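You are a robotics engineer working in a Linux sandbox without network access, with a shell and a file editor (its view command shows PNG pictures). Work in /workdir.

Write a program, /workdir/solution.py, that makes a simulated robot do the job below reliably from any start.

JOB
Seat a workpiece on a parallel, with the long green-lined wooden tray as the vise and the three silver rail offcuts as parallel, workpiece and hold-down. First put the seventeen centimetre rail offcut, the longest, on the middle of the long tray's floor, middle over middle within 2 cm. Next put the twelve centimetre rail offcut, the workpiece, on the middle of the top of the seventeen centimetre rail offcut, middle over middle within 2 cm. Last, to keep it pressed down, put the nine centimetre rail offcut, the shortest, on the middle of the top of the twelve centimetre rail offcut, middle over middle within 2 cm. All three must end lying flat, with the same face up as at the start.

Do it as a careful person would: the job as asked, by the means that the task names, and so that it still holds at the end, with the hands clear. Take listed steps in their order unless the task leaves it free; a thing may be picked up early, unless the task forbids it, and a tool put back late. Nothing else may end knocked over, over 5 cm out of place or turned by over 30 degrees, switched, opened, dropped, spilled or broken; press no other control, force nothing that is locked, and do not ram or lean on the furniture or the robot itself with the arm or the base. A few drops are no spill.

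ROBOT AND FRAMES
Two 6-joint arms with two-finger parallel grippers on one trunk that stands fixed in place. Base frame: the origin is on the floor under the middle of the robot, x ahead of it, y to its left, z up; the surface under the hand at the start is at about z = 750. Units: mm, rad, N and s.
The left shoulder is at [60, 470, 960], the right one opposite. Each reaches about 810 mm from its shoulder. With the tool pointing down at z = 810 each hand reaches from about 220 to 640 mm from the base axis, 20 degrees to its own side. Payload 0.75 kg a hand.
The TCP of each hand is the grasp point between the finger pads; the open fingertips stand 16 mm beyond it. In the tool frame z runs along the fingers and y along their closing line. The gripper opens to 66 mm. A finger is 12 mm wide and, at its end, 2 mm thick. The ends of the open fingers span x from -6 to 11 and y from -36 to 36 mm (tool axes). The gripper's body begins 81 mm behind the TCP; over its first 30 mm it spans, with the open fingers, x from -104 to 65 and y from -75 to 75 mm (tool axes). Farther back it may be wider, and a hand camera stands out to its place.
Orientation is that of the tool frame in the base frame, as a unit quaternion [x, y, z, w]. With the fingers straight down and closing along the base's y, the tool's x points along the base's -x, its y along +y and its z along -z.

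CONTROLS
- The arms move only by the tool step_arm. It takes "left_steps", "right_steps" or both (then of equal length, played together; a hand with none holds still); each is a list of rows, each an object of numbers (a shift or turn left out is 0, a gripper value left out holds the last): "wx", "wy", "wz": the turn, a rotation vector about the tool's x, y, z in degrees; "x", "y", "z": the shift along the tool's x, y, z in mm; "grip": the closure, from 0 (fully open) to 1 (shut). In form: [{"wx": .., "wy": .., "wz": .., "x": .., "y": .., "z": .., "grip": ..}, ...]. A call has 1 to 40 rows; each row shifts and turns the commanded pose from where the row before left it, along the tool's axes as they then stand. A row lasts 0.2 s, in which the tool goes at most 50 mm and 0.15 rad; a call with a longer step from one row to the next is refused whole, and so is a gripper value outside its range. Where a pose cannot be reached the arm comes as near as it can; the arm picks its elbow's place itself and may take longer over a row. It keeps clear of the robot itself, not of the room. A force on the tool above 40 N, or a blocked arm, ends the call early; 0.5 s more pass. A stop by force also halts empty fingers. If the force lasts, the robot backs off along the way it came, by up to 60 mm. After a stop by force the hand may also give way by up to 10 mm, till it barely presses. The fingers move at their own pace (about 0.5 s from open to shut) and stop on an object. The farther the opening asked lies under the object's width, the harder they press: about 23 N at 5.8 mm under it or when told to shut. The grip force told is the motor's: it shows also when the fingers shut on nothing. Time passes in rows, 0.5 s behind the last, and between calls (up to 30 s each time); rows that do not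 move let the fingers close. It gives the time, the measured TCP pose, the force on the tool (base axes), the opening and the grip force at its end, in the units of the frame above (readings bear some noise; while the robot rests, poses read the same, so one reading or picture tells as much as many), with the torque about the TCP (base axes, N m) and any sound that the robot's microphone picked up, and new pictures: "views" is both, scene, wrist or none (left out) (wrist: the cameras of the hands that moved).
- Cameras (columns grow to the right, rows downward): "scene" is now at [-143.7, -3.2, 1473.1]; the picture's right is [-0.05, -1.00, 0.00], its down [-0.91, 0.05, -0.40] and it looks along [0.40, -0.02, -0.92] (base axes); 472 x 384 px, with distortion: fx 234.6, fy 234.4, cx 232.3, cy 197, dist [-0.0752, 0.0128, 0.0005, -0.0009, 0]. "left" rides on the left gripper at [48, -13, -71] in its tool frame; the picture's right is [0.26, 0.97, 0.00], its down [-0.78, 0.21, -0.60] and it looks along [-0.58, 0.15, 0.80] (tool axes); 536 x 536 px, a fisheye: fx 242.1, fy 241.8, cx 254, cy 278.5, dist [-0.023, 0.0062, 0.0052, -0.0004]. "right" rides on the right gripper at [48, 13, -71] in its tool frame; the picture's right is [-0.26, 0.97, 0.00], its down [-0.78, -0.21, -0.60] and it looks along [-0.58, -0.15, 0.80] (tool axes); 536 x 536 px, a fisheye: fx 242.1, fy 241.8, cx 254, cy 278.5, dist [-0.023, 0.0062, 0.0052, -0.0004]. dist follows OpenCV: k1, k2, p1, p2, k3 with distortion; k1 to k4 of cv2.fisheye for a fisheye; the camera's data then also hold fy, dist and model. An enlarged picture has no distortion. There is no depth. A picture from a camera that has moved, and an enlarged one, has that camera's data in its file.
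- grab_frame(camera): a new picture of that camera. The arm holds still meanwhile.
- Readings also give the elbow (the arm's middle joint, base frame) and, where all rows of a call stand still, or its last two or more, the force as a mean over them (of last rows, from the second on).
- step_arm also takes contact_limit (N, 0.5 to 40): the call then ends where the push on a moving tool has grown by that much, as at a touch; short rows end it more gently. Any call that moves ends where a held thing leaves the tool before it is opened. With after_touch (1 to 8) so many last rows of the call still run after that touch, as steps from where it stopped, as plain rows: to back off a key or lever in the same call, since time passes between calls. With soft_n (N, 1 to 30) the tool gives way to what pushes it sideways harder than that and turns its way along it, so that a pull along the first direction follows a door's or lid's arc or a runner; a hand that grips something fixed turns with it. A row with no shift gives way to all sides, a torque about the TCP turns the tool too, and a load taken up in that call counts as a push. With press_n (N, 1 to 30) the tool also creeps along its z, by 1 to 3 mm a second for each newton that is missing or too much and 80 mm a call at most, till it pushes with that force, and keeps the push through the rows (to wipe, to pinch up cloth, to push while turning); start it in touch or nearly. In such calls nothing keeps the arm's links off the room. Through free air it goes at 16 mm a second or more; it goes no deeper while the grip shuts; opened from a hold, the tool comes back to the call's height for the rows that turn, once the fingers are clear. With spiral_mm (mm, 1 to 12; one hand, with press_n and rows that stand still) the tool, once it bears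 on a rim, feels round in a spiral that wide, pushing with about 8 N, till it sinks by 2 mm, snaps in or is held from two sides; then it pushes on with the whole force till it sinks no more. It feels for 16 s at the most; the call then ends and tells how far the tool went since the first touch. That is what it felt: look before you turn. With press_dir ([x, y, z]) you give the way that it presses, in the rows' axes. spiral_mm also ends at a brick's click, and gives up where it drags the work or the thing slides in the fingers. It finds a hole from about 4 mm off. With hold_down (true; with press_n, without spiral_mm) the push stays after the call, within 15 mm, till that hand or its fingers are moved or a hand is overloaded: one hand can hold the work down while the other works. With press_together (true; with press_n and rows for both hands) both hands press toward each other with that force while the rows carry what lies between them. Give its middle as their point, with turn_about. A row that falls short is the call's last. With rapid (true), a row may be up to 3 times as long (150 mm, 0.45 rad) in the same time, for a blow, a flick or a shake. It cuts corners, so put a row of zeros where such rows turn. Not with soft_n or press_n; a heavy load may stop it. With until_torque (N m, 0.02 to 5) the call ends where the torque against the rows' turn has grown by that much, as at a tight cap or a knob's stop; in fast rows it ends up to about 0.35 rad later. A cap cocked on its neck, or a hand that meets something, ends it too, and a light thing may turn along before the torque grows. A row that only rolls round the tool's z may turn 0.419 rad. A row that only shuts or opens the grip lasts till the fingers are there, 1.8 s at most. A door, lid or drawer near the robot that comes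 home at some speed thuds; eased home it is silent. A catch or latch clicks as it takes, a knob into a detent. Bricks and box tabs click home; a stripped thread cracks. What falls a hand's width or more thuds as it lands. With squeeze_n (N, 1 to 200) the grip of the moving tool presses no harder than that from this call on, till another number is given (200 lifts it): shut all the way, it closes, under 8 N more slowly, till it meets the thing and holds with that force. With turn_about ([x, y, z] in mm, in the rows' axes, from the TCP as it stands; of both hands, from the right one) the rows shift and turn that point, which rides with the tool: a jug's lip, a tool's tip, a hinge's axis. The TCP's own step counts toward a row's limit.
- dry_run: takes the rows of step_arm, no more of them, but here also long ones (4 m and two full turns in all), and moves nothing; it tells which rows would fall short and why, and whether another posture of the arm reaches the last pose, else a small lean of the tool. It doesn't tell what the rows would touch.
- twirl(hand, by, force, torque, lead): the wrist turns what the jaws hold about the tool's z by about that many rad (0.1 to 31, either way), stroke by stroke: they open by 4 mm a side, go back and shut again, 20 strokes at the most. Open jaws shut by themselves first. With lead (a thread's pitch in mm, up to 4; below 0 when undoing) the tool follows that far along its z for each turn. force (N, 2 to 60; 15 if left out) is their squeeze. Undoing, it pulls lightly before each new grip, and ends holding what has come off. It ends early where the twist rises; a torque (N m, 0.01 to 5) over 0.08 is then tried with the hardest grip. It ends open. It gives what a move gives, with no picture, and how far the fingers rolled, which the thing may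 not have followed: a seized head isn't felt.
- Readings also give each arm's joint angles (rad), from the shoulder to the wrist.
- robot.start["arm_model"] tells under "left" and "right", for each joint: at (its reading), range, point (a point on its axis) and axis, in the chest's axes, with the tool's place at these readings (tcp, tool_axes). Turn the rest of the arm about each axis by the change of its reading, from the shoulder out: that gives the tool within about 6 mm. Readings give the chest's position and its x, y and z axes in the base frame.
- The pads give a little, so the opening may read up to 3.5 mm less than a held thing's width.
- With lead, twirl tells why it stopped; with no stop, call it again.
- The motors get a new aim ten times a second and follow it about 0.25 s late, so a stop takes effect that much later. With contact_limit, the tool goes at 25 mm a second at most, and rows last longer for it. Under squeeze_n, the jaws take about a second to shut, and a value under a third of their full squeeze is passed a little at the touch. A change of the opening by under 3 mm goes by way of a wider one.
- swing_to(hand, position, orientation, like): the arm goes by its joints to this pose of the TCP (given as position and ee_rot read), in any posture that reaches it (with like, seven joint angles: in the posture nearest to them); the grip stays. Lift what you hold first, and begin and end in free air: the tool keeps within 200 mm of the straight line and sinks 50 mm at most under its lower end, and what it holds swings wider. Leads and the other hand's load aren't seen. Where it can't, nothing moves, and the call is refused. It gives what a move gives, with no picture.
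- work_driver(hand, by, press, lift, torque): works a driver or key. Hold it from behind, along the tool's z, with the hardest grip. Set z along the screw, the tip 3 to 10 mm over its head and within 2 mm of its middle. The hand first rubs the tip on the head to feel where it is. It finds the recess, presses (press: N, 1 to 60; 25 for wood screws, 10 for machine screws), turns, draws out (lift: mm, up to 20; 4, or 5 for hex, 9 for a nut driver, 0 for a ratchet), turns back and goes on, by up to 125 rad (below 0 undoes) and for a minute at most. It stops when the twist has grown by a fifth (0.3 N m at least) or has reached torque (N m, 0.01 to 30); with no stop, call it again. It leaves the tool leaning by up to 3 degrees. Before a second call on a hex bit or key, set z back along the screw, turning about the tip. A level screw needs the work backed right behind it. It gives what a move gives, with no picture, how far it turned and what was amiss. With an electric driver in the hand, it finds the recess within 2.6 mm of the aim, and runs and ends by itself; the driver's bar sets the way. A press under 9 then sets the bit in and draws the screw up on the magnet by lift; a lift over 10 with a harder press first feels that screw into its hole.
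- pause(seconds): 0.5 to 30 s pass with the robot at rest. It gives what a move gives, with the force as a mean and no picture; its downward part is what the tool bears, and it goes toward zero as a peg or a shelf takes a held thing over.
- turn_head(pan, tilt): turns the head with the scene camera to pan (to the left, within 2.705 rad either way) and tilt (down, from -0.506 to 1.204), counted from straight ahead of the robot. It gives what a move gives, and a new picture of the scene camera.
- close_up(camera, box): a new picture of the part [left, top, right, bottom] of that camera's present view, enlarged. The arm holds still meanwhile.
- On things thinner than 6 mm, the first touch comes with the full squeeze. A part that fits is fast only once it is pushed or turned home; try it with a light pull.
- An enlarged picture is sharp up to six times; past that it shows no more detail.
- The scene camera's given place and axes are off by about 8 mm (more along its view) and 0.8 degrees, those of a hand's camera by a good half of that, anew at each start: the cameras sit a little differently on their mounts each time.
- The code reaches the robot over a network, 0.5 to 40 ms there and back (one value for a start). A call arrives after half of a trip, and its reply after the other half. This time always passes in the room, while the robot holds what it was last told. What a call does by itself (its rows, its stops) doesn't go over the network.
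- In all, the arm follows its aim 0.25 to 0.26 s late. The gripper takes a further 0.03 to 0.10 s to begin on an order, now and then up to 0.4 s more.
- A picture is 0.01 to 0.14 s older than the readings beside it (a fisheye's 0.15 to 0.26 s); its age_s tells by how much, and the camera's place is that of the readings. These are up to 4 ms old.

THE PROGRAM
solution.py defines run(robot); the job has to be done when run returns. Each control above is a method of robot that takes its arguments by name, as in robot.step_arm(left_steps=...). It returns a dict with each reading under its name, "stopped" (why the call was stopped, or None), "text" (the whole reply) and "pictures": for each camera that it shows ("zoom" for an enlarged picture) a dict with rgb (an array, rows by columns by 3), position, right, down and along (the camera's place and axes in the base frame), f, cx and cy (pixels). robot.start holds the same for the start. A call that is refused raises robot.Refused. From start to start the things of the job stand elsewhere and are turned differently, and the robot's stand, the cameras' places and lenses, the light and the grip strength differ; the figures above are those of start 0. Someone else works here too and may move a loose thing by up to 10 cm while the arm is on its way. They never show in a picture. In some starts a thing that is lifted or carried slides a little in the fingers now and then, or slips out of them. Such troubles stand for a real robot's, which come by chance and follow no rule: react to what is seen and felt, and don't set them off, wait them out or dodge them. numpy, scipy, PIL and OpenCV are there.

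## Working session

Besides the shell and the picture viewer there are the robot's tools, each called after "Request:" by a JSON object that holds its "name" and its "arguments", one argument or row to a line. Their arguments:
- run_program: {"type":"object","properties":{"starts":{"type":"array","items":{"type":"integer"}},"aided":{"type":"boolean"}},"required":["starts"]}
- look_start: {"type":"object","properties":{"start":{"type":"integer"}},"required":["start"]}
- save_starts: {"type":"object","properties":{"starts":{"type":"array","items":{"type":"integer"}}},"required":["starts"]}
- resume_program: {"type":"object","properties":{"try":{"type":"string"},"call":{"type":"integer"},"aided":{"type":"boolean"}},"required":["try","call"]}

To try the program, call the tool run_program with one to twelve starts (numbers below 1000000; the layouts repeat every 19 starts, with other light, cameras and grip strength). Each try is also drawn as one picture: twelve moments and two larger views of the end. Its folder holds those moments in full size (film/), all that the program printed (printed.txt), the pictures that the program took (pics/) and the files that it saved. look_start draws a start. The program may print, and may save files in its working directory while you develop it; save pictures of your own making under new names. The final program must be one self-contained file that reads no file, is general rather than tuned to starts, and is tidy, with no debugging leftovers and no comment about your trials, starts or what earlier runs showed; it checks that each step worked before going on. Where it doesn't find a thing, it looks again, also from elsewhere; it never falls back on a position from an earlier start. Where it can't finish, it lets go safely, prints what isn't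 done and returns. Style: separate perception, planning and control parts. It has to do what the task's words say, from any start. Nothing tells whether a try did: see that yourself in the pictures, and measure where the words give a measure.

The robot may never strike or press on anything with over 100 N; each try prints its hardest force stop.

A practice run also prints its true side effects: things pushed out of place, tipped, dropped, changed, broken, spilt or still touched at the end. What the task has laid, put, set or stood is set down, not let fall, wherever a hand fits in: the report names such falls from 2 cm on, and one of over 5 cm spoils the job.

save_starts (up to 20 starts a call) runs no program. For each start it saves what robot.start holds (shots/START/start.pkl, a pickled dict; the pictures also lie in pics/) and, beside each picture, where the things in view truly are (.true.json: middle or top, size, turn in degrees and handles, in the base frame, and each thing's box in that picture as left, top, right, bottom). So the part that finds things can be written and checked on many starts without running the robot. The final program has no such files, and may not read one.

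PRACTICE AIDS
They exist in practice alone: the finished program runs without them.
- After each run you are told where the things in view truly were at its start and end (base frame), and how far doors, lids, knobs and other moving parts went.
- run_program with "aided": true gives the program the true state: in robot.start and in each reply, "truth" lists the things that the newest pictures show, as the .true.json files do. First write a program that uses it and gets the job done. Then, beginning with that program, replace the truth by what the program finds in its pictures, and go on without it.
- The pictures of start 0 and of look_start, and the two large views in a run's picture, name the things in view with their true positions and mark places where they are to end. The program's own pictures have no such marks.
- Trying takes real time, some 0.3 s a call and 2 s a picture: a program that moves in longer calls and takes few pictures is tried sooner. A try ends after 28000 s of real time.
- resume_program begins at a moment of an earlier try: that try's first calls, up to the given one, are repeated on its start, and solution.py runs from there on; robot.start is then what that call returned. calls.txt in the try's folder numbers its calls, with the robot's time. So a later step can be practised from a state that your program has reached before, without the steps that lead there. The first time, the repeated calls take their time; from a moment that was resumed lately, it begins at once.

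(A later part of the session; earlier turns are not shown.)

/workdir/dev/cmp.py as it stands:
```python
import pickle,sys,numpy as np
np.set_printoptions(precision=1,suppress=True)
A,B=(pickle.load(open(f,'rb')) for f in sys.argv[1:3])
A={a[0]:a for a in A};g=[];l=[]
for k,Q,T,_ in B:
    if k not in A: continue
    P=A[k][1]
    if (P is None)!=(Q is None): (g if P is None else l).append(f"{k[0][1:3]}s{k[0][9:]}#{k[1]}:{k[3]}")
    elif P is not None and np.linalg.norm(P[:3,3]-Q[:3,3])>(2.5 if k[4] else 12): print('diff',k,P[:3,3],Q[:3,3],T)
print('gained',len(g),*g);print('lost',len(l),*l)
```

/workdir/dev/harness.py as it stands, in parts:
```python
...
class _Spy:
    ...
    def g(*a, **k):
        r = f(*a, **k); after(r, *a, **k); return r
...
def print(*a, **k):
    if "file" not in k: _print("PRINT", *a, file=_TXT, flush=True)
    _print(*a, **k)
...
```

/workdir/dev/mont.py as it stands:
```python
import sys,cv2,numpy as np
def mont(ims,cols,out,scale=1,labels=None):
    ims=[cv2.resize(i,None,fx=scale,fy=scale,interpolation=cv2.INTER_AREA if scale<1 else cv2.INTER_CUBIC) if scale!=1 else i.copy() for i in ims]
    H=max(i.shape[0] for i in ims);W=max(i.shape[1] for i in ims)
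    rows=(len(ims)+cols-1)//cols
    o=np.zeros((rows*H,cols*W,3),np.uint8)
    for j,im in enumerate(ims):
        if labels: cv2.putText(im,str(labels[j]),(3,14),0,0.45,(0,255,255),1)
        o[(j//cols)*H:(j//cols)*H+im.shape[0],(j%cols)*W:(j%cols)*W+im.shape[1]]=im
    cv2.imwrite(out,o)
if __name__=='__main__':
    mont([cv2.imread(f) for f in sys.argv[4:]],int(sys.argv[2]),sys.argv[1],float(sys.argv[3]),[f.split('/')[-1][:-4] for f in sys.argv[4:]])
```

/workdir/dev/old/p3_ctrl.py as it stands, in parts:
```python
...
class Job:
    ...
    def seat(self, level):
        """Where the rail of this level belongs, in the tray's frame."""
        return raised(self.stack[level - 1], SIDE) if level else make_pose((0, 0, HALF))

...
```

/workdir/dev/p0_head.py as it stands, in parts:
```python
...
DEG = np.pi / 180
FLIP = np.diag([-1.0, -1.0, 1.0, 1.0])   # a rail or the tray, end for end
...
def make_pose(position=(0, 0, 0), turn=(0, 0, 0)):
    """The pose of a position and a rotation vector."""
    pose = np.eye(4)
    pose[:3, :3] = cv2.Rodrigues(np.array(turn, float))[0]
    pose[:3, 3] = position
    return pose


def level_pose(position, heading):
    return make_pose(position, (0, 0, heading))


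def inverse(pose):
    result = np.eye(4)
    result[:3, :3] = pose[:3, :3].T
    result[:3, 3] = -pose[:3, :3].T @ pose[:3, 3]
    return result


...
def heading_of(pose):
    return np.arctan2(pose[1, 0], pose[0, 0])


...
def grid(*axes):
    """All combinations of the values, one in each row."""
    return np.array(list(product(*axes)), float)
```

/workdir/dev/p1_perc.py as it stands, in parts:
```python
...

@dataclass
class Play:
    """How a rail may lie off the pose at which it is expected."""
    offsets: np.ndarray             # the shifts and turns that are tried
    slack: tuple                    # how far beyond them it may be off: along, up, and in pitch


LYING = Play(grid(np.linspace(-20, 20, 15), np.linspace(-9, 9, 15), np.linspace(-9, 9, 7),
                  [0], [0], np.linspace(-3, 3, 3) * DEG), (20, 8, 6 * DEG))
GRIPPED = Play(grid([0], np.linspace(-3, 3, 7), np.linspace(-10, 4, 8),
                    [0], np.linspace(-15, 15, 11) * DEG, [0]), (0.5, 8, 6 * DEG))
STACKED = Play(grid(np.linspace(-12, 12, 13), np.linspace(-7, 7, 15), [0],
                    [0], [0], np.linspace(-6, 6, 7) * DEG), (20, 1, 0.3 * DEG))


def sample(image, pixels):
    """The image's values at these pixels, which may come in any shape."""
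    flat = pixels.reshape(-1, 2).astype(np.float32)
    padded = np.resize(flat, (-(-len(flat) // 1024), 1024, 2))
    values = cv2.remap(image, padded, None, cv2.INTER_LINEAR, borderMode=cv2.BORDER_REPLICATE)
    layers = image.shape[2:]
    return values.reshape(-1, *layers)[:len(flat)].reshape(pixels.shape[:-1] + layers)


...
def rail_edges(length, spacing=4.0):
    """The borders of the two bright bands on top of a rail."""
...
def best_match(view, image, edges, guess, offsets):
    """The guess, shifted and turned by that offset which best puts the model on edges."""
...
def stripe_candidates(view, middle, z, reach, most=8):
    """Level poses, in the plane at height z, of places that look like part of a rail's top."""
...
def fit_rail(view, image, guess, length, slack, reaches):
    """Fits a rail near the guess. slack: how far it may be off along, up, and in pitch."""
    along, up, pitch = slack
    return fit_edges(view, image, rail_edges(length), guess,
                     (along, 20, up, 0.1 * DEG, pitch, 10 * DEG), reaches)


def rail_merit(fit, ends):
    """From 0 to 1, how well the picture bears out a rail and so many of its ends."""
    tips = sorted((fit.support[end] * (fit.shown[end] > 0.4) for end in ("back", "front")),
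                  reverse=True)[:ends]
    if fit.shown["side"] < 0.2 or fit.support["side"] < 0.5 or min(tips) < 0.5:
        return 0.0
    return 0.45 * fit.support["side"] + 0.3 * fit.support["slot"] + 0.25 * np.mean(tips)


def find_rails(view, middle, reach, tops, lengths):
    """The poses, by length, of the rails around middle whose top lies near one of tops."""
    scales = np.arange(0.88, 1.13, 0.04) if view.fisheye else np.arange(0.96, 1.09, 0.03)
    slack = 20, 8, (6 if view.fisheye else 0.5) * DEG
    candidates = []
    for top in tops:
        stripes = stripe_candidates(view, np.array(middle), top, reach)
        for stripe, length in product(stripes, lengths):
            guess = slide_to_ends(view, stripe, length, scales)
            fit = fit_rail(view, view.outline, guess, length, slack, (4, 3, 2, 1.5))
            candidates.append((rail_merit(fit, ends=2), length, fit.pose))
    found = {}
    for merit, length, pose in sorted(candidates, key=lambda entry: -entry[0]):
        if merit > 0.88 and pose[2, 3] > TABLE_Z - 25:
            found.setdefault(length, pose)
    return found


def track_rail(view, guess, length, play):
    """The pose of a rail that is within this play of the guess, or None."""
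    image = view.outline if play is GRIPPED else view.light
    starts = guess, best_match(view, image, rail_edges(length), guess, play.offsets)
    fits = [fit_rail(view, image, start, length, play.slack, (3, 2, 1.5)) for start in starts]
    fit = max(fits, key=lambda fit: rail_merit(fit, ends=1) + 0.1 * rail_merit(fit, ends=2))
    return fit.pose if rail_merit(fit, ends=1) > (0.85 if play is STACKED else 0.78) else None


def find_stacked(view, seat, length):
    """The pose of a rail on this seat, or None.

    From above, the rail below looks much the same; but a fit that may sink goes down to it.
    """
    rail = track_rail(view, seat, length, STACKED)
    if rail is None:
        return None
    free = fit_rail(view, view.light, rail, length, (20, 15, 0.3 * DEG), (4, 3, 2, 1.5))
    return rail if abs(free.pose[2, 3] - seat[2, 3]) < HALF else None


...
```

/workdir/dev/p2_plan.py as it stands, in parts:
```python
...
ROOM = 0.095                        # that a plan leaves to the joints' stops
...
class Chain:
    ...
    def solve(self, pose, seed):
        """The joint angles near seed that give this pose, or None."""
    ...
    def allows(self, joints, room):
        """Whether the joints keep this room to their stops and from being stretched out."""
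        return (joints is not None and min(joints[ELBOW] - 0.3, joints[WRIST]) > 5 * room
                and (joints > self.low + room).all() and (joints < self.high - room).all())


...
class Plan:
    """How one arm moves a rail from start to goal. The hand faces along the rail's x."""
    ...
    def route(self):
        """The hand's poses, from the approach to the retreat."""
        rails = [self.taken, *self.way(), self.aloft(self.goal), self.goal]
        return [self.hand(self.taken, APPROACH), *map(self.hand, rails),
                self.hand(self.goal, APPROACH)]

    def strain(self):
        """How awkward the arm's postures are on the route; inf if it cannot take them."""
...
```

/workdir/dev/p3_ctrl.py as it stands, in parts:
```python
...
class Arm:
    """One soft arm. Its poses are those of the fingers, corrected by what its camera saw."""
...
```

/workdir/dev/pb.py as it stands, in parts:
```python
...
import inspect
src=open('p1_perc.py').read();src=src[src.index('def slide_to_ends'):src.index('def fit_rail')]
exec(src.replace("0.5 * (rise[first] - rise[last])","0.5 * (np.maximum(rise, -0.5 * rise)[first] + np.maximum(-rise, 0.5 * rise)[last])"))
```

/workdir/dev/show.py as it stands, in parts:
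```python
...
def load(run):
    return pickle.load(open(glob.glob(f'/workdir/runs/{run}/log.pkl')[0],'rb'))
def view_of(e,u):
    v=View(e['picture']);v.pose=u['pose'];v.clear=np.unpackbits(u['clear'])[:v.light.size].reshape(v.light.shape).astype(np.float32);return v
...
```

View /workdir/dev/a.png

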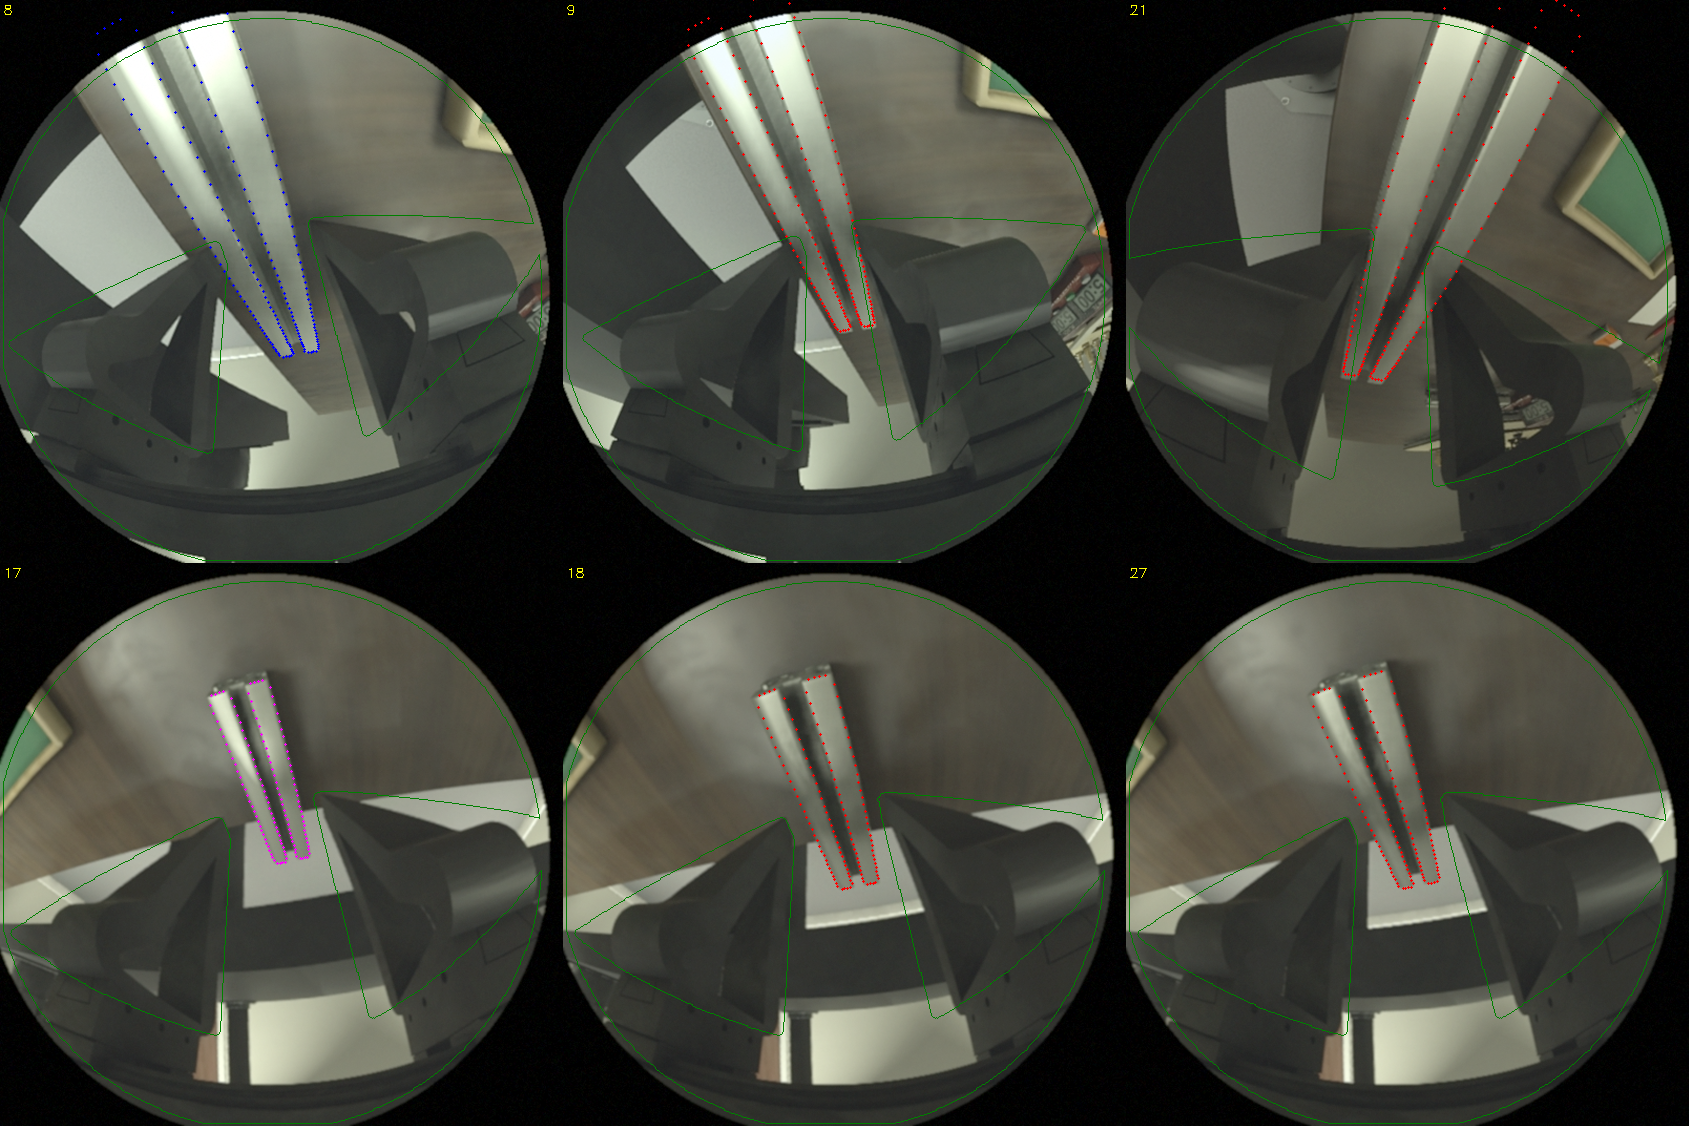

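```bash
cd /workdir && cut -c1-185 runs/014_start35/trace.txt | sed -n 1,125p | grep -v 'find \[\] ' | cut -c1-170 | head -120
```

```text
   c2 l jaws 40.0 -> 40.0 at [ 300.9  399.6 1024.2]
   c4 r jaws 40.0 -> 39.8 at [ 301.2 -398.8 1024.4]
  #1 tray [320.8 -54.1 759. ] h90.4 p0.0 si1.00/1.00 en1.00/1.00 
  #1 find [170, 120, 90] 90 [376.9 167.3 759.3] h0.2 p0.1 true [382.0, 171.0, 763.0] -90.0
  #2 find [170, 120] 120 [ 280.4 -383.5  760.7] h0.3 p0.1 true [283.0, -377.0, 763.0] -90.0
  #3 find [170] 
   c9 t14 l at [275.4 -14.8 995.4] err [-1.5  0.7  3. ] dq [  2 -10   8  -1  -3  -1] fr [-22  23 -11   9] w40.0 el0.95 F24 
  #4 fingers [  1.4  -1.9 -12.1]
  #4 find [170] 170 [199.9 -33.5 773.1] h91.8 p3.7 true [206.0, -70.0, 763.0] 0.0
   c11 l jaws 40.0 -> 40.0 at [ 299.9  396.8 1036.7]
   c12 t21 r at [340.  -23.3 930.2] err [-1.  -1.4  0.2] dq [ 0 -6 11  1 -2  0] fr [-25  23 -12   9] w39.8 el1.03 F19 
  #5 fingers [ 5.3 -1.1 -6. ]
  #5 tray [328.9 -48.7 755. ] h95.6 p0.0 tilt [-0.5  3.5] rise -3.2 si1.00/1.00 en1.00/0.66 true [330.0, -50.0, 758.0] 0.0
   c14 t24 r at [212.    2.5 931.6] err [ 0.4 -0.2  1.6] dq [-1 -7  7  0 -8 -3] fr [-21  19 -15   8] w39.8 el1.26 F19 
  #6 find [170] 170 [208.7 -66.4 764.8] h96.4 p4.2 true [206.0, -70.0, 763.0] 0.0
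   dry right hand would fall short: row 2, 3, 4 (row 2: the arm would meet the robot's body; short by 74.0 mm and 0.0
   dry right hand would fall short: row 4, 5, 6 (row 4: the arm would meet the robot's body; short by 65.0 mm and 0.0
   dry right hand would fall short: row 2, 3 (row 2: the arm would meet the robot's body; short by 74.0 mm and 0.0 ra
   dry right hand would fall short: row 4, 5 (row 4: the arm would meet the robot's body; short by 65.0 mm and 0.0 ra
   dry right hand would fall short: row 2, 3 (row 2: the arm would meet the robot's body; short by 60.0 mm and 0.0 ra
   dry right hand would fall short: row 4, 5 (row 4: the arm would meet the robot's body; short by 50.0 mm and 0.0 ra
   dry right hand would fall short: row 2, 3 (row 2: the arm would meet the robot's body; short by 46.0 mm and 0.0 ra
   dry right hand would fall short: row 4, 5 (row 4: the arm would meet the robot's body; short by 36.0 mm and 0.0 ra
   dry right hand would fall short: row 2, 3 (row 2: the arm would meet the robot's body; short by 32.0 mm and 0.0 ra
   dry right hand would fall short: row 4 (row 4: the arm would meet the robot's body; short by 20.0 mm and 0.0 rad; 
   dry right hand would fall short: row 2 (row 2: the arm would meet the robot's body; short by 17.0 mm and 0.0 rad; 
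   dry every row is in reach
PLAN 170 right pitch 0 lean -20 [208.7 -66.4 764.8] h-83.6 p0.0 -> [328.9 -48.7 767.5] h-84.4 p0.0
   c28 t31 r at [251.9 -62.6 886.2] err [0.8 2.2 5.2] dq [  0  -6 -10   1   6   5] fr [-19  18 -13   9] w39.8 el1.46 F12 
   c29 t33 r at [231.8 -67.5 827.5] err [-0.6 -0.7 -1.8] dq [ 2  2  3 -3 -4  0] fr [-20  18 -13   9] w39.8 el1.58 F6 
  #7 find [170] 170 [201.3 -59.9 760. ] h96.2 p1.0 true [206.0, -70.0, 763.0] 0.0
   c31 t36 r at [215.7 -60.9 798.1] err [-0.   0.5 -0.9] dq [ 1  6 -8 -1  7  3] fr [-22  17 -12   9] w39.8 el1.60 F6 
  #8 find [170] 170 [201.7 -58.6 759.6] h96.5 p0.9 true [206.0, -70.0, 763.0] 0.0
PRINT Setback: something holds the right hand up.
   c34 t41 r at [270.4 -51.6 943.4] err [ 8.1  2.9 18.4] dq [-10  12 -83  -3  75  12] fr [-22  17 -12   9] w39.8 el1.23 F7 feel
   c35 r jaws 40.0 -> 39.8 at [ 296.3 -399.5 1028.1]
  #10 tray [320.8 -54.1 759. ] h90.4 p0.0 si1.00/1.00 en1.00/1.00 true [330.0, -50.0, 758.0] 0.0
  #10 find [170, 120, 90] 90 [376.9 167.3 759.2] h0.2 p0.1 true [382.0, 171.0, 763.0] -90.0
  #11 find [170, 120] 120 [ 280.4 -383.5  760.6] h0.3 p0.1 true [283.0, -377.0, 763.0] -90.0
  #12 find [170] 
   c40 t50 l at [278.9 -14.7 990.8] err [ 2.   0.8 -1.6] dq [-4  4 -3  0  2 -1] fr [-25  23  -9   9] w40.0 el0.96 F23 
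  #13 find [170] 170 [200.8 -35.1 774.1] h91.9 p3.8 true [206.0, -70.0, 763.0] 0.0
   c42 l jaws 40.0 -> 40.0 at [ 300.1  397.1 1036.7]
   c43 t57 r at [340.2 -22.3 932.8] err [-0.7 -0.4  2.8] dq [ 1 -8  4  0  0  2] fr [-16  17 -14  10] w39.8 el1.05 F20 
  #14 tray [328.1 -48.5 755. ] h95.7 p0.0 tilt [-0.3  3.9] rise -3.4 si1.00/1.00 en1.00/0.73 true [330.0, -50.0, 758.0] 0.0
   c45 t60 r at [210.7   1.2 925.5] err [-1.8  0.1 -4.6] dq [ 4 13 -7  0  9  1] fr [-22  20 -12  11] w39.8 el1.25 F21 
  #15 find [170] 170 [207.3 -65.6 764.1] h96.4 p4.3 true [206.0, -70.0, 763.0] 0.0
   dry right hand would fall short: row 2, 3, 4 (row 2: the arm would meet the robot's body; short by 78.0 mm and 0.0
   dry right hand would fall short: row 4, 5, 6 (row 4: the arm would meet the robot's body; short by 69.0 mm and 0.0
   dry right hand would fall short: row 2, 3 (row 2: the arm would meet the robot's body; short by 78.0 mm and 0.0 ra
   dry right hand would fall short: row 4, 5 (row 4: the arm would meet the robot's body; short by 69.0 mm and 0.0 ra
   dry right hand would fall short: row 2, 3 (row 2: the arm would meet the robot's body; short by 65.0 mm and 0.0 ra
   dry right hand would fall short: row 4, 5 (row 4: the arm would meet the robot's body; short by 55.0 mm and 0.0 ra
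   dry right hand would fall short: row 2, 3 (row 2: the arm would meet the robot's body; short by 50.0 mm and 0.0 ra
   dry right hand would fall short: row 4, 5 (row 4: the arm would meet the robot's body; short by 39.0 mm and 0.0 ra
   dry right hand would fall short: row 2, 3 (row 2: the arm would meet the robot's body; short by 37.0 mm and 0.0 ra
   dry right hand would fall short: row 4, 5 (row 4: the arm would meet the robot's body; short by 25.0 mm and 0.0 ra
   dry right hand would fall short: row 2, 3 (row 2: the arm would meet the robot's body; short by 22.0 mm and 0.0 ra
   dry right hand would fall short: row 4 (row 4: the arm would meet the robot's body; short by 8.0 mm and 0.0 rad; a
   dry right hand would fall short: row 2 (row 2: the arm would meet the robot's body; short by 6.0 mm and 0.0 rad; a
   dry every row is in reach
PLAN 170 right pitch 0 lean -25 [207.3 -65.6 764.1] h-83.6 p0.0 -> [328.1 -48.5 767.5] h-84.3 p0.0
   c61 t68 r at [261.3 -62.6 875.1] err [ 1.1  0.1 -2.4] dq [-3  4  2  3 -8 -5] fr [-24  20 -12  11] w39.8 el1.39 F4 
   c62 t70 r at [239.  -65.7 825.9] err [ 1.9 -0.4 -1.7] dq [-4  7 -6  0  3 -6] fr [-26  19 -11  11] w39.8 el1.51 F5 
  #16 find [170] 170 [201.8 -61.  759.5] h95.7 p1.9 true [206.0, -70.0, 763.0] 0.0
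   c64 t72 r at [222.2 -61.9 797.8] err [ 2.1  0.3 -0.7] dq [-3  4 -4 -1  0 -8] fr [-27  19 -10  11] w39.8 el1.55 F6 
   c65 t74 r at [220.6 -61.2 797.6] err [ 0.4  1.  -0.8] dq [ 2  4 -5 -3 -1  8] fr [-29  19  -9  11] w39.8 el1.55 F12 
  #17 find [170] 170 [202.3 -59.5 758.6] h96.4 p1.4 true [206.0, -70.0, 763.0] 0.0
   c67 t76 r at [210.7 -62.1 776.4] err [ 1.7 -0.3  4.2] dq [-3 -9  0 -3  7  4] fr [-26  20  -9  11] w39.8 el1.58 F5 
   c68 t78 r at [210.5 -62.6 774.8] err [ 1.5 -0.8  2.6] dq [-3 -6  1 -3  5  3] fr [-25  21  -9  11] w39.8 el1.58 F6 
   c69 t79 r at [210.3 -62.7 774.5] err [ 1.3 -0.9  2.3] dq [-3 -6  2 -2  4  3] fr [-24  21  -9  11] w39.8 el1.59 F5 
  #18 find [170] 
  #18 trackH 170 [202.4 -59.4 758.9] h-83.5 p-1.7 d [-0.1  0.1  0.3] si0.99/0.9 sl0.86/1.0 fr1.00/1.0 ba0.00/0.0 true [206.0, -70.0, 763.0] 0.0
   c71 r jaws 0 -> 29.9 at [210.  -62.6 774.5]
   c72 t83 r at [222.2 -58.5 798.2] err [2.9 3.1 3.6] dq [ -2   0 -17  -3  10   3] fr [-24  21  -9  11] w25.1 el1.54 F10 feel
   c73 t85 r at [250.1 -58.2 824.5] err [ 1.  -0.1  2.8] dq [-3 -4 -5  1  9 -2] fr [-22  21  -8  12] w25.1 el1.68 F17 
  #19 trackH 170 [248.2 -54.5 800.4] h-83.5 p-0.8 d [ 0.1 -1.3 -7. ] si1.00/0.6 sl0.97/1.0 fr0.67/0.8 ba0.00/0.0 true [256.0, -69.0, 802.0] -1.0 TILT6
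     held [ 4.  -1.3 24.2] h-0.1 p-0.8
   c75 t88 r at [330.5 -30.4 831.8] err [2.8 1.7 3. ] dq [ -1   1 -13  -5   7  -3] fr [-23  20  -4   9] w25.0 el1.34 F19 
  #20 trackH 170 [328.7 -26.9 807. ] h-84.1 p0.1 d [ 0.1 -0.4 -0.5] si1.00/0.6 sl1.00/1.0 fr0.67/0.8 ba0.00/0.0 true [336.0, -41.0, 810.0] -1.0 TILT6
     held [ 3.9 -1.7 24.7] h-0.1 p-0.6
  #20 tray None si0.97/0.53 en0.00/0.31 true [330.0, -50.0, 758.0] 0.0
  #20 tray [322.5 -36.3 755. ] h96.6 p0.0 tilt [-0.4  4.8] rise -4.9 si1.00/0.56 en0.92/0.19 true [330.0, -50.0, 758.0] 0.0
   c77 t90 r at [323.7 -39.6 830.1] err [-0.8  0.2  0.8] dq [ 2 -1 -1 -1  4 -3] fr [-23  20  -4  10] w25.0 el1.41 F16 
   c78 t92 r at [324.1 -40.  802.9] err [-0.5 -0.2 -0.4] dq [ 1  1  1 -2  1  3] fr [-23  20  -4   9] w25.0 el1.43 F4 
  #21 trackH 170 [322.3 -36.9 777.9] h-83.4 p0.1 d [0.1 0.4 0.1] si1.00/0.6 sl1.00/1.0 fr0.80/0.6 ba0.00/0.0 true [330.0, -51.0, 781.0] 0.0 TILT7
     held [ 3.8 -1.3 24.6] h-0.1 p-0.7
  #21 tray [321.4 -36.5 755. ] h96.8 p0.0 tilt [-0.5  4.9] rise -4.5 si1.00/0.48 en1.00/0.09 true [330.0, -50.0, 758.0] 0.0
   c80 t94 r at [323.4 -41.  796.1] err [ 0.2 -1.2 -0. ] dq [-2 -2  4  1 -1  3] fr [-23  20  -4   9] w25.0 el1.44 F5 feel
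   c81 t96 r at [322.8 -38.1 795.8] err [-0.3  1.7  1.6] dq [ 2 -3  0  2 -4  2] fr [-23  20  -4   9] w25.0 el1.44 F16 feel
   c82 t97 r at [322.9 -37.8 794.1] err [-0.2  2.   1.9] dq [ 2 -2 -4  2  0 -3] fr [-23  20  -4   9] w25.0 el1.43 F15 feel
   c83 t99 r at [322.  -39.9 790.5] err [-1.1 -0.1  0.4] dq [ 2 -4  7  0 -6 -2] fr [-23  20  -4   9] w24.9 el1.44 F4 feel
   c84 t100 r at [324.3 -36.3 790.2] err [1.2 3.5 2.1] dq [  1   4 -16   1   6  -2] fr [-23  20  -4   9] w24.9 el1.42 F17 feel
   c85 t102 r at [324.6 -36.4 789.2] err [1.5 3.5 3. ] dq [ 2 -3 -5 -3 -7 -1] fr [-23  20  -4   9] w24.8 el1.43 F18 feel
   c86 t103 r at [324.3 -36.7 789.1] err [1.2 3.2 4.9] dq [ 2 -8 -4 -3 -4  2] fr [-23  20  -4   9] w24.8 el1.44 F11 feel
   c87 r jaws 54.0 -> 53.8 at [322.1 -39.4 785.2]
   c88 t106 r at [323.7 -36.7 818.6] err [1.7 2.4 3.3] dq [-1 -3 -7  0  0  2] fr [-23  20  -4   9] w53.8 el1.42 F9 feel
   c89 t108 r at [325.2 -35.7 862.8] err [1.8 1.  4.2] dq [ 0 -6 -4 -5  1  5] fr [-23  20  -4   9] w53.8 el1.38 F8 feel
  #22 tray [324.7 -36.4 755. ] h96.4 p0.0 tilt [-0.4  3.1] rise -4.1 si1.00/0.82 en1.00/1.00 true [330.0, -50.0, 758.0] 0.0
  #22 trackS 170 [325.  -33.9 767.8] h96.5 p-0.0 d [ 2.4 -0.5  0.3] si1.00/1.0 sl1.00/1.0 fr1.00/1.0 ba1.00/1.0 true [331.0, -48.0, 768.0] 0.0
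   c91 t110 r at [325.3 -33.5 888.9] err [1.3 2.4 3.9] dq [-1 -3 -8  4  0 -6] fr [-23  20  -4   9] w53.8 el1.35 F8 feel
   c92 t117 r at [ 318.2 -369.3  934.4] err [2.5 0.4 4.4] dq [ -3  -4 -12   1   8  -2] fr [-18  20   2  10] w53.8 el2.22 F12 
  #23 find [120] 120 [ 281.2 -389.4  765.8] h6.3 p-2.0 true [283.0, -377.0, 763.0] -90.0
   c95 r jaws 40.0 -> 40.0 at [ 294.1 -400.5 1024.2]
  #25 tray [320.7 -54.1 759. ] h90.4 p0.0 si1.00/1.00 en1.00/1.00 true [330.0, -50.0, 758.0] 0.0
PRINT Setback: the right arm has no way to move the rail.
   c100 t127 l at [327.4 -43.6 934.1] err [-0.1 -1.8  0.2] dq [  2   7 -13   0   5   1] fr [-31  23  -1   8] w40.0 el0.88 F25 
  #28 tray None si0.93/0.99 en0.00/0.94 true [330.0, -50.0, 758.0] 0.0
  #28 tray [333.4 -27.  755. ] h91.8 p0.0 tilt [-3.8 -3.6] rise -7.1 si1.00/0.93 en1.00/0.70 true [330.0, -50.0, 758.0] 0.0
PRINT Setback: the left hand cannot look at [ 281. -389.].
   c102 l jaws 40.0 -> 40.0 at [ 300.1  396.5 1029.5]
  #30 tray [320.7 -54.1 759.1] h90.4 p0.0 si1.00/1.00 en1.00/1.00 true [330.0, -50.0, 758.0] 0.0
  #30 find [120, 90] 90 [376.9 167.3 759.2] h0.2 p0.1 true [382.0, 171.0, 763.0] -90.0
  #31 find [120] 120 [ 280.5 -383.6  760.6] h0.3 p0.1 true [283.0, -377.0, 763.0] -90.0
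   c107 t138 l at [316.9 -48.2 934.3] err [ 0.7 -3.   0.6] dq [  0   9 -18   3   3  -1] fr [-37  23  11   7] w40.0 el0.86 F27 
  #33 tray None si0.92/0.99 en0.00/0.95 true [330.0, -50.0, 758.0] 0.0
  #33 tray [334.5 -27.2 755. ] h91.7 p0.0 tilt [-4.1 -4. ] rise -7.3 si1.00/0.93 en1.00/0.67 true [330.0, -50.0, 758.0] 0.0
PRINT Setback: the left hand cannot look at [ 280. -384.].
   c109 l jaws 40.0 -> 40.0 at [ 300.7  397.8 1029.4]
  #35 tray [320.7 -54.1 759.1] h90.4 p0.0 si1.00/1.00 en1.00/1.00 true [330.0, -50.0, 758.0] 0.0
```

```bash
cd /workdir && cat dev/t8.py; ls shots | tr '\n' ' '; grep -v '^   [d]' runs/013_start16/trace.txt | grep -A12 'PLAN 120' | cut -c1-165 | head -30
```

```text
import sys,time,pickle,json,glob
exec(''.join(open(f'dev/{n}.py').read() for n in('p0_head','p1_perc','p2_plan','p3_ctrl')))
np.set_printoptions(precision=0,suppress=True,linewidth=200)
class R: pass
ims=[]
for s in range(19):
    T={}
    for f in glob.glob(f'/workdir/shots/{s}/pics/*.true.json'):
        for t in json.load(open(f))['things']: T[t['name']]=t
    K={k.split()[0]:v for k,v in T.items()}
    r=R();r.start=pickle.load(open(f'shots/{s}/start.pkl','rb'))
    arms=[Arm(r,'left'),Arm(r,'right')]
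    tray=level_pose((*K['capture']['centre'][:2],755),(K['capture']['yaw']+90)*DEG)
    im=np.full((300,560,3),255,np.uint8)
    def px(p): return np.column_stack([280-p[:,1]/2,380-p[:,0]/2]).astype(np.int32)
    def box(P,a,b,col,th=1): cv2.polylines(im,[px(carry(P,[(-a,-b,0),(a,-b,0),(a,b,0),(-a,b,0)]))],True,col,th)
    out=[]
    for lv,n in enumerate(('seventeen','twelve','nine')):
        st=level_pose((*K[n]['centre'][:2],762.5),(K[n]['yaw']+90)*DEG);goal=raised(tray,12.5+25*lv)
        t=time.time();ps=transfers(arms,st,goal,goal)[:1]
        if not ps:
            arm=min(arms,key=lambda a:np.linalg.norm(a.chain.shoulder[:2]-st[:2,3]))
            ps=relays(arm,arms,st,[tray@x for x in spots_around_tray()],goal)[:1]
            if ps: ps+=transfers(arms,ps[0].goal,goal,goal)[:1]
        out.append(' + '.join(f"{p.arm.side[0]} p{np.degrees(p.pitch):.0f} {np.degrees(heading_of(p.start)):.0f}>{np.degrees(heading_of(p.goal)):.0f}" for p in ps)+f' {time.time()-t:.1f}s')
        for p in ps:
            W=p.way()+[p.goal]
            for A,B in zip(W,W[1:]):
                for P in straight_path(A,B,25,.2): box(P,LENGTHS[lv]/2,12.5,[(200,200,200),(255,180,180),(200,160,255)][lv])
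        box(st,LENGTHS[lv]/2,12.5,(255,0,0),2)
    print(s,' | '.join(out))
    box(tray,125,65,(0,150,0),2)
    for k,t in T.items():
        if k.split()[0] not in('capture','seventeen','twelve','nine') and 'size' in t and 'centre' in t:
            box(level_pose(t['centre'],t.get('yaw',0)*DEG),t['size'][0]/2,t['size'][1]/2,(0,0,255) if t['size'][2]>45 else (0,200,255),2)
    cv2.putText(im,str(s),(5,20),0,.7,(0,0,0),2);cv2.rectangle(im,(0,0),(559,299),(0,0,0))
    ims.append(im)
ims.append(np.full_like(im,255))
cv2.imwrite('dev/a.png',cv2.resize(np.vstack([np.hstack(ims[i:i+4]) for i in range(0,20,4)]),None,fx=.75,fy=.75,interpolation=cv2.INTER_AREA))
0 1 10 11 12 13 14 15 16 17 18 2 3 4 5 6 7 8 9 PLAN 120 right pitch 10 lean 0 [ 278.9 -383.4  766.2] h-173.6 p0.0 -> [327.  -46.9 792.5] h95.8 p0.0
   c78 t101 r at [ 296.3 -382.4  882.9] err [ 0.4 -0.8 -0.6] dq [-3  1  1 -1 -3  3] fr [-25  20  -5   8] w53.7 el2.31 F4 
   c79 t102 r at [ 286.6 -382.1  829.4] err [0.2 0.4 0.1] dq [ 4  2 -3 -5  4  4] fr [-26  20  -5   8] w53.7 el2.41 F7 
  #23 trackL 120 [ 289.  -378.1  759.5] h-172.7 p1.0 d [-10.7  -4.1  -6.6] si1.00/1.0 sl0.98/1.0 fr1.00/1.0 ba1.00/1.0 true [283.0, -377.0, 763.0] -90.0
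   c81 t105 r at [ 291.2 -379.6  796.5] err [-0.7 -1.8  0.4] dq [-2 -3  3 -6  3 10] fr [-24  20  -5   8] w53.7 el2.41 F7 
   c82 t106 r at [ 294.1 -376.4  797.1] err [2.1 1.4 1. ] dq [-1 -1 -5  5  1 -8] fr [-24  20  -3   7] w53.7 el2.40 F8 
   c83 t108 r at [ 291.6 -377.8  795.8] err [-0.4  0.  -0.3] dq [ -3  -1   3   7  -4 -11] fr [-24  20  -3   7] w53.7 el2.41 F6 
  #24 trackL 120 [ 289.2 -377.7  759. ] h-172.6 p1.6 d [-0.2 -0.4 -0.6] si0.98/1.0 sl0.98/1.0 fr1.00/1.0 ba1.00/1.0 true [283.0, -377.0, 763.0] -90.0
   c85 t111 r at [ 288.  -379.4  767.6] err [ 0.7 -1.5 -0.3] dq [ -2   1   0 -10  -2   8] fr [-25  20  -4   7] w53.7 el2.43 F7 
  #25 trackH 120 [ 288.8 -376.4  759.7] h-172.3 p1.9 d [ 0.2 -1.3  0.7] si1.00/1.0 sl1.00/1.0 fr1.00/1.0 ba1.00/1.0 true [283.0, -377.0, 763.0] -90.0
   c87 r jaws 0 -> 24.8 at [ 287.7 -379.6  767.4]
   c88 t114 r at [ 291.6 -378.7  787.7] err [0.4 0.4 0.3] dq [  6   0  -2 -10   2   6] fr [-25  20  -4   7] w24.8 el2.41 F12 feel
   c89 t116 r at [ 288.2 -375.   821. ] err [ 0.9  1.6 -1.2] dq [ 1  8 -4  6 -3 -5] fr [-28  22  -3   6] w24.8 el2.40 F12 
```

```bash
cd /workdir && cat > dev/t17.py <<'EOF'
import sys,time,pickle,json,glob
exec(''.join(open(f'dev/{n}.py').read() for n in('p0_head','p1_perc','p2_plan','p3_ctrl')))
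np.set_printoptions(precision=2,suppress=True,linewidth=200)
class R: pass
r=R();r.start=pickle.load(open('shots/16/start.pkl','rb'))
arm=Arm(r,'right');print(arm.chain.low,arm.chain.high,arm.chain.shoulder,arm.chain.span,arm.chain.wrist)
arm.tilt=make_pose(turn=np.array([-0.4,3.1,0])*DEG);arm.rise=-4.1;arm.mount=make_pose((5.3,-1.1,-6))
st=level_pose((281.2,-389.4,765.8),6.3*DEG);seat=level_pose((325,-33.9,792.5),96.5*DEG)
for first,last in product((st,st@FLIP),(seat,seat@FLIP)):
  for pitch in np.array([-10,0,5,10,15,20,30])*DEG:
    p=Plan(arm,first,last,seat,pitch);q=None;out=[]
    for hand in p.route():
        tool=hand@inverse(arm.mount);rd=arm.tilt.T@tool;rd[:3,3]=tool[:3,3]-(0,0,arm.rise)
        q=arm.chain.solve(rd,arm.chain.rest if q is None else q)
        if q is None: out.append('None');break
        if not arm.chain.allows(q,ROOM): out.append(f'{len(out)}:{q}');break
        out.append('')
    print(f'{np.degrees(heading_of(first)):.0f} {np.degrees(heading_of(last)):.0f} p{np.degrees(pitch):.0f}',''.join(out) or 'ok',p.strain())
EOF
python dev/t17.py
```

```text
[-3.05 -1.82  0.03 -3.05 -1.83 -3.05] [3.05 1.22 3.11 3.05 2.2  3.05] [  59.91 -470.11  959.9 ] 605.907473685716 [  -0.08   -0.06 -199.71]
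6 96 p-10 ok 0.42018417207793085
6 96 p0 1:[ 0.36  0.17  2.55 -0.03  0.37  0.28] inf
6 96 p5 1:[ 0.38  0.14  2.61 -0.14  0.26  0.4 ] inf
6 96 p10 1:[ 0.4   0.13  2.66 -0.45  0.15  0.73] inf
6 96 p15 1:[ 0.42  0.12  2.72 -1.56  0.09  1.86] inf
6 96 p20 1:[ 0.45  0.12  2.78 -2.38  0.19  2.71] inf
6 96 p30 1:[ 0.53  0.19  2.87 -2.67  0.51  3.08] inf
6 -84 p-10 3:[1.15 1.1  0.56 0.04 1.3  2.59] inf
6 -84 p0 1:[ 0.36  0.17  2.55 -0.03  0.37  0.28] inf
6 -84 p5 1:[ 0.38  0.14  2.61 -0.14  0.26  0.4 ] inf
6 -84 p10 1:[ 0.4   0.13  2.66 -0.45  0.15  0.73] inf
6 -84 p15 1:[ 0.42  0.12  2.72 -1.56  0.09  1.86] inf
6 -84 p20 1:[ 0.45  0.12  2.78 -2.38  0.19  2.71] inf
6 -84 p30 1:[ 0.53  0.19  2.87 -2.67  0.51  3.08] inf
-174 96 p-10 1:[ 0.41  0.11  2.72 -0.66  0.11 -2.19] inf
-174 96 p0 1:[ 0.37  0.14  2.61 -0.04  0.34 -2.85] inf
-174 96 p5 1:[ 0.35  0.17  2.55  0.02  0.46 -2.92] inf
-174 96 p10 1:[ 0.33  0.2   2.48  0.05  0.57 -2.97] inf
-174 96 p15 0:[ 0.3  -0.    2.23  0.04  1.11 -2.98] inf
-174 96 p20 0:[ 0.28  0.08  2.15  0.05  1.2  -3.  ] inf
-174 96 p30 0:[ 0.26  0.26  1.97  0.07  1.37 -3.02] inf
-174 -84 p-10 1:[ 0.41  0.11  2.72 -0.66  0.11 -2.19] inf
-174 -84 p0 1:[ 0.37  0.14  2.61 -0.04  0.34 -2.85] inf
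-174 -84 p5 1:[ 0.35  0.17  2.55  0.02  0.46 -2.92] inf
-174 -84 p10 1:[ 0.33  0.2   2.48  0.05  0.57 -2.97] inf
-174 -84 p15 0:[ 0.3  -0.    2.23  0.04  1.11 -2.98] inf
-174 -84 p20 0:[ 0.28  0.08  2.15  0.05  1.2  -3.  ] inf
-174 -84 p30 0:[ 0.26  0.26  1.97  0.07  1.37 -3.02] inf
```

```bash
cd /workdir/dev && cat > t18.py <<'EOF'
from show import *
L=load('014_start13')
for i in range(14,70):
    e=L[i]
    for u in e['uses']:
        if u['kind']=='track' and u['result'] is None and u['length']==120 and not any(w['kind']=='tray' for w in e['uses']):
            v=view_of(e,u);g=u['guess']
            for nm,image in(('light',v.light),('outl',v.outline)):
                for st in (g,best_match(v,image,rail_edges(120),g,LYING.offsets)):
                    f=fit_rail(v,image,st,120,LYING.slack,(3,2,1.5))
                    print(i,nm,(inverse(g)@f.pose)[:3,3],{k:round(float(x),2) for k,x in sorted(f.support.items())},round(rail_merit(f,1),2))
            for top in (777,805):
                print('  stripes',[(inverse(g)@s)[:2,3].round(0).tolist() for s in stripe_candidates(v,g[:2,3],top,120)])
EOF
python t18.py | head -30
```

```text
18 light [ 1.8 -0.8 -0.7] {'back': 1.0, 'front': 0.0, 'side': 0.45, 'slot': 0.78} 0.0
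18 light [ 1.4 -1.1 -1.8] {'back': 1.0, 'front': 0.0, 'side': 0.41, 'slot': 0.86} 0.0
18 outl [ 1.  -0.8 -0.5] {'back': 1.0, 'front': 1.0, 'side': 0.84, 'slot': 0.81} 0.87
18 outl [ 1.  -0.8 -0.6] {'back': 1.0, 'front': 1.0, 'side': 0.86, 'slot': 0.83} 0.89
  stripes [[-29.0, 2.0]]
  stripes []
27 light [ 0.5 -0.7  1.2] {'back': 1.0, 'front': 0.0, 'side': 0.43, 'slot': 0.64} 0.0
27 light [ 0.3 -0.8  0.6] {'back': 1.0, 'front': 0.0, 'side': 0.43, 'slot': 0.64} 0.0
27 outl [ 0.2 -0.8  0.7] {'back': 1.0, 'front': 1.0, 'side': 0.84, 'slot': 0.71} 0.84
27 outl [ 0.2 -0.8  0.6] {'back': 1.0, 'front': 1.0, 'side': 0.84, 'slot': 0.74} 0.85
  stripes [[-29.0, 1.0]]
  stripes []
36 light [-0.1 -0.5  2.5] {'back': 1.0, 'front': 0.0, 'side': 0.43, 'slot': 0.64} 0.0
36 light [ 1.  -1.6 -2.7] {'back': 1.0, 'front': 0.0, 'side': 0.22, 'slot': 0.91} 0.0
36 outl [-0.4 -0.7  1.7] {'back': 1.0, 'front': 1.0, 'side': 0.79, 'slot': 0.72} 0.82
36 outl [-0.4 -0.7  1.6] {'back': 1.0, 'front': 1.0, 'side': 0.79, 'slot': 0.74} 0.83
  stripes [[-29.0, 2.0]]
  stripes []
45 light [ 1.3 -0.6  0.3] {'back': 1.0, 'front': 0.0, 'side': 0.4, 'slot': 0.74} 0.0
45 light [ 1.  -1.1 -2. ] {'back': 1.0, 'front': 0.0, 'side': 0.33, 'slot': 0.95} 0.0
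45 outl [ 0.6 -0.6  0.7] {'back': 1.0, 'front': 1.0, 'side': 0.88, 'slot': 0.71} 0.86
45 outl [ 0.8 -0.6  0.4] {'back': 1.0, 'front': 1.0, 'side': 0.88, 'slot': 0.72} 0.86
  stripes [[-28.0, 2.0]]
  stripes []
54 light [ 2.3 -0.6 -0.5] {'back': 1.0, 'front': 0.0, 'side': 0.48, 'slot': 0.72} 0.0
54 light [ 1.9 -0.8 -1.4] {'back': 1.0, 'front': 0.0, 'side': 0.43, 'slot': 0.83} 0.0
54 outl [ 1.4 -0.7 -1.1] {'back': 1.0, 'front': 1.0, 'side': 0.84, 'slot': 0.83} 0.88
54 outl [ 1.4 -0.7 -1.1] {'back': 1.0, 'front': 1.0, 'side': 0.84, 'slot': 0.83} 0.88
  stripes [[-28.0, 2.0]]
  stripes []
```

```bash
cd /workdir/dev && python t11.py track /tmp/tA.pkl && python - <<'EOF'
s=open('p1_perc.py').read()
old=s[s.index('@dataclass\nclass Play'):s.index('def sample(')]
new='''@dataclass
class Play:
    """How a rail may lie off the pose at which it is expected, and what proves it there."""
    offsets: np.ndarray             # the shifts and turns that are tried
    slack: tuple                    # how far beyond them it may be off: along, up, and in pitch
    ends: int                       # how many of its ends must show
    least_merit: float


LYING = Play(grid(np.linspace(-20, 20, 15), np.linspace(-9, 9, 15), np.linspace(-9, 9, 7),
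                  [0], [0], np.linspace(-3, 3, 3) * DEG), (20, 8, 6 * DEG), 1, 0.78)
GRIPPED = Play(grid([0], np.linspace(-3, 3, 7), np.linspace(-10, 4, 8),
                    [0], np.linspace(-15, 15, 11) * DEG, [0]), (0.5, 8, 6 * DEG), 0, 0.7)
STACKED = Play(grid(np.linspace(-12, 12, 13), np.linspace(-7, 7, 15), [0],
                    [0], [0], np.linspace(-6, 6, 7) * DEG), (20, 1, 0.3 * DEG), 1, 0.85)


'''
s=s.replace(old,new)
old=s[s.index('    tips = sorted((fit.support[end]'):s.index('def find_rails')]
new='''    tips = sorted((fit.support[end] * (fit.shown[end] > 0.4) for end in ("back", "front")),
                  reverse=True)[:ends]
    if fit.shown["side"] < 0.2 or min([fit.support["side"], *tips]) < 0.5:
        return 0.0
    lines = 0.6 * fit.support["side"] + 0.4 * fit.support["slot"]
    return 0.75 * lines + 0.25 * np.mean(tips) if tips else lines


'''
s=s.replace(old,new)
old=s[s.index('    image = view.outline if play is GRIPPED'):s.index('def find_stacked')]
new='''    image = view.light if play is STACKED else view.outline
    starts = guess, best_match(view, image, rail_edges(length), guess, play.offsets)
    fits = [fit_rail(view, image, start, length, play.slack, (3, 2, 1.5)) for start in starts]
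    fit = max(fits, key=lambda fit: rail_merit(fit, play.ends) + rail_merit(fit, play.ends + 1) / 10)
    return fit.pose if rail_merit(fit, play.ends) > play.least_merit else None


'''
s=s.replace(old,new)
open('p1_perc.py','w').write(s)
EOF
python t11.py track /tmp/tB.pkl && python cmp.py /tmp/tA.pkl /tmp/tB.pkl
```

```text
248 found 220 false 0 time 0.24
248 found 227 false 0 time 0.26
diff ('012_start9', 8, 0, 170, True) [222.2 -68.  763. ] [221.7 -76.3 765.1] [229.0, -77.0, 763.0]
diff ('013_start12', 56, 0, 120, True) [ 321.5 -296.9  755.6] [ 320.9 -297.2  758.8] [314.0, -300.0, 763.0]
gained 7 12s16#20:170 12s16#44:170 14s13#18:120 14s13#27:120 14s13#36:120 14s13#45:120 14s13#54:120
lost 0
```

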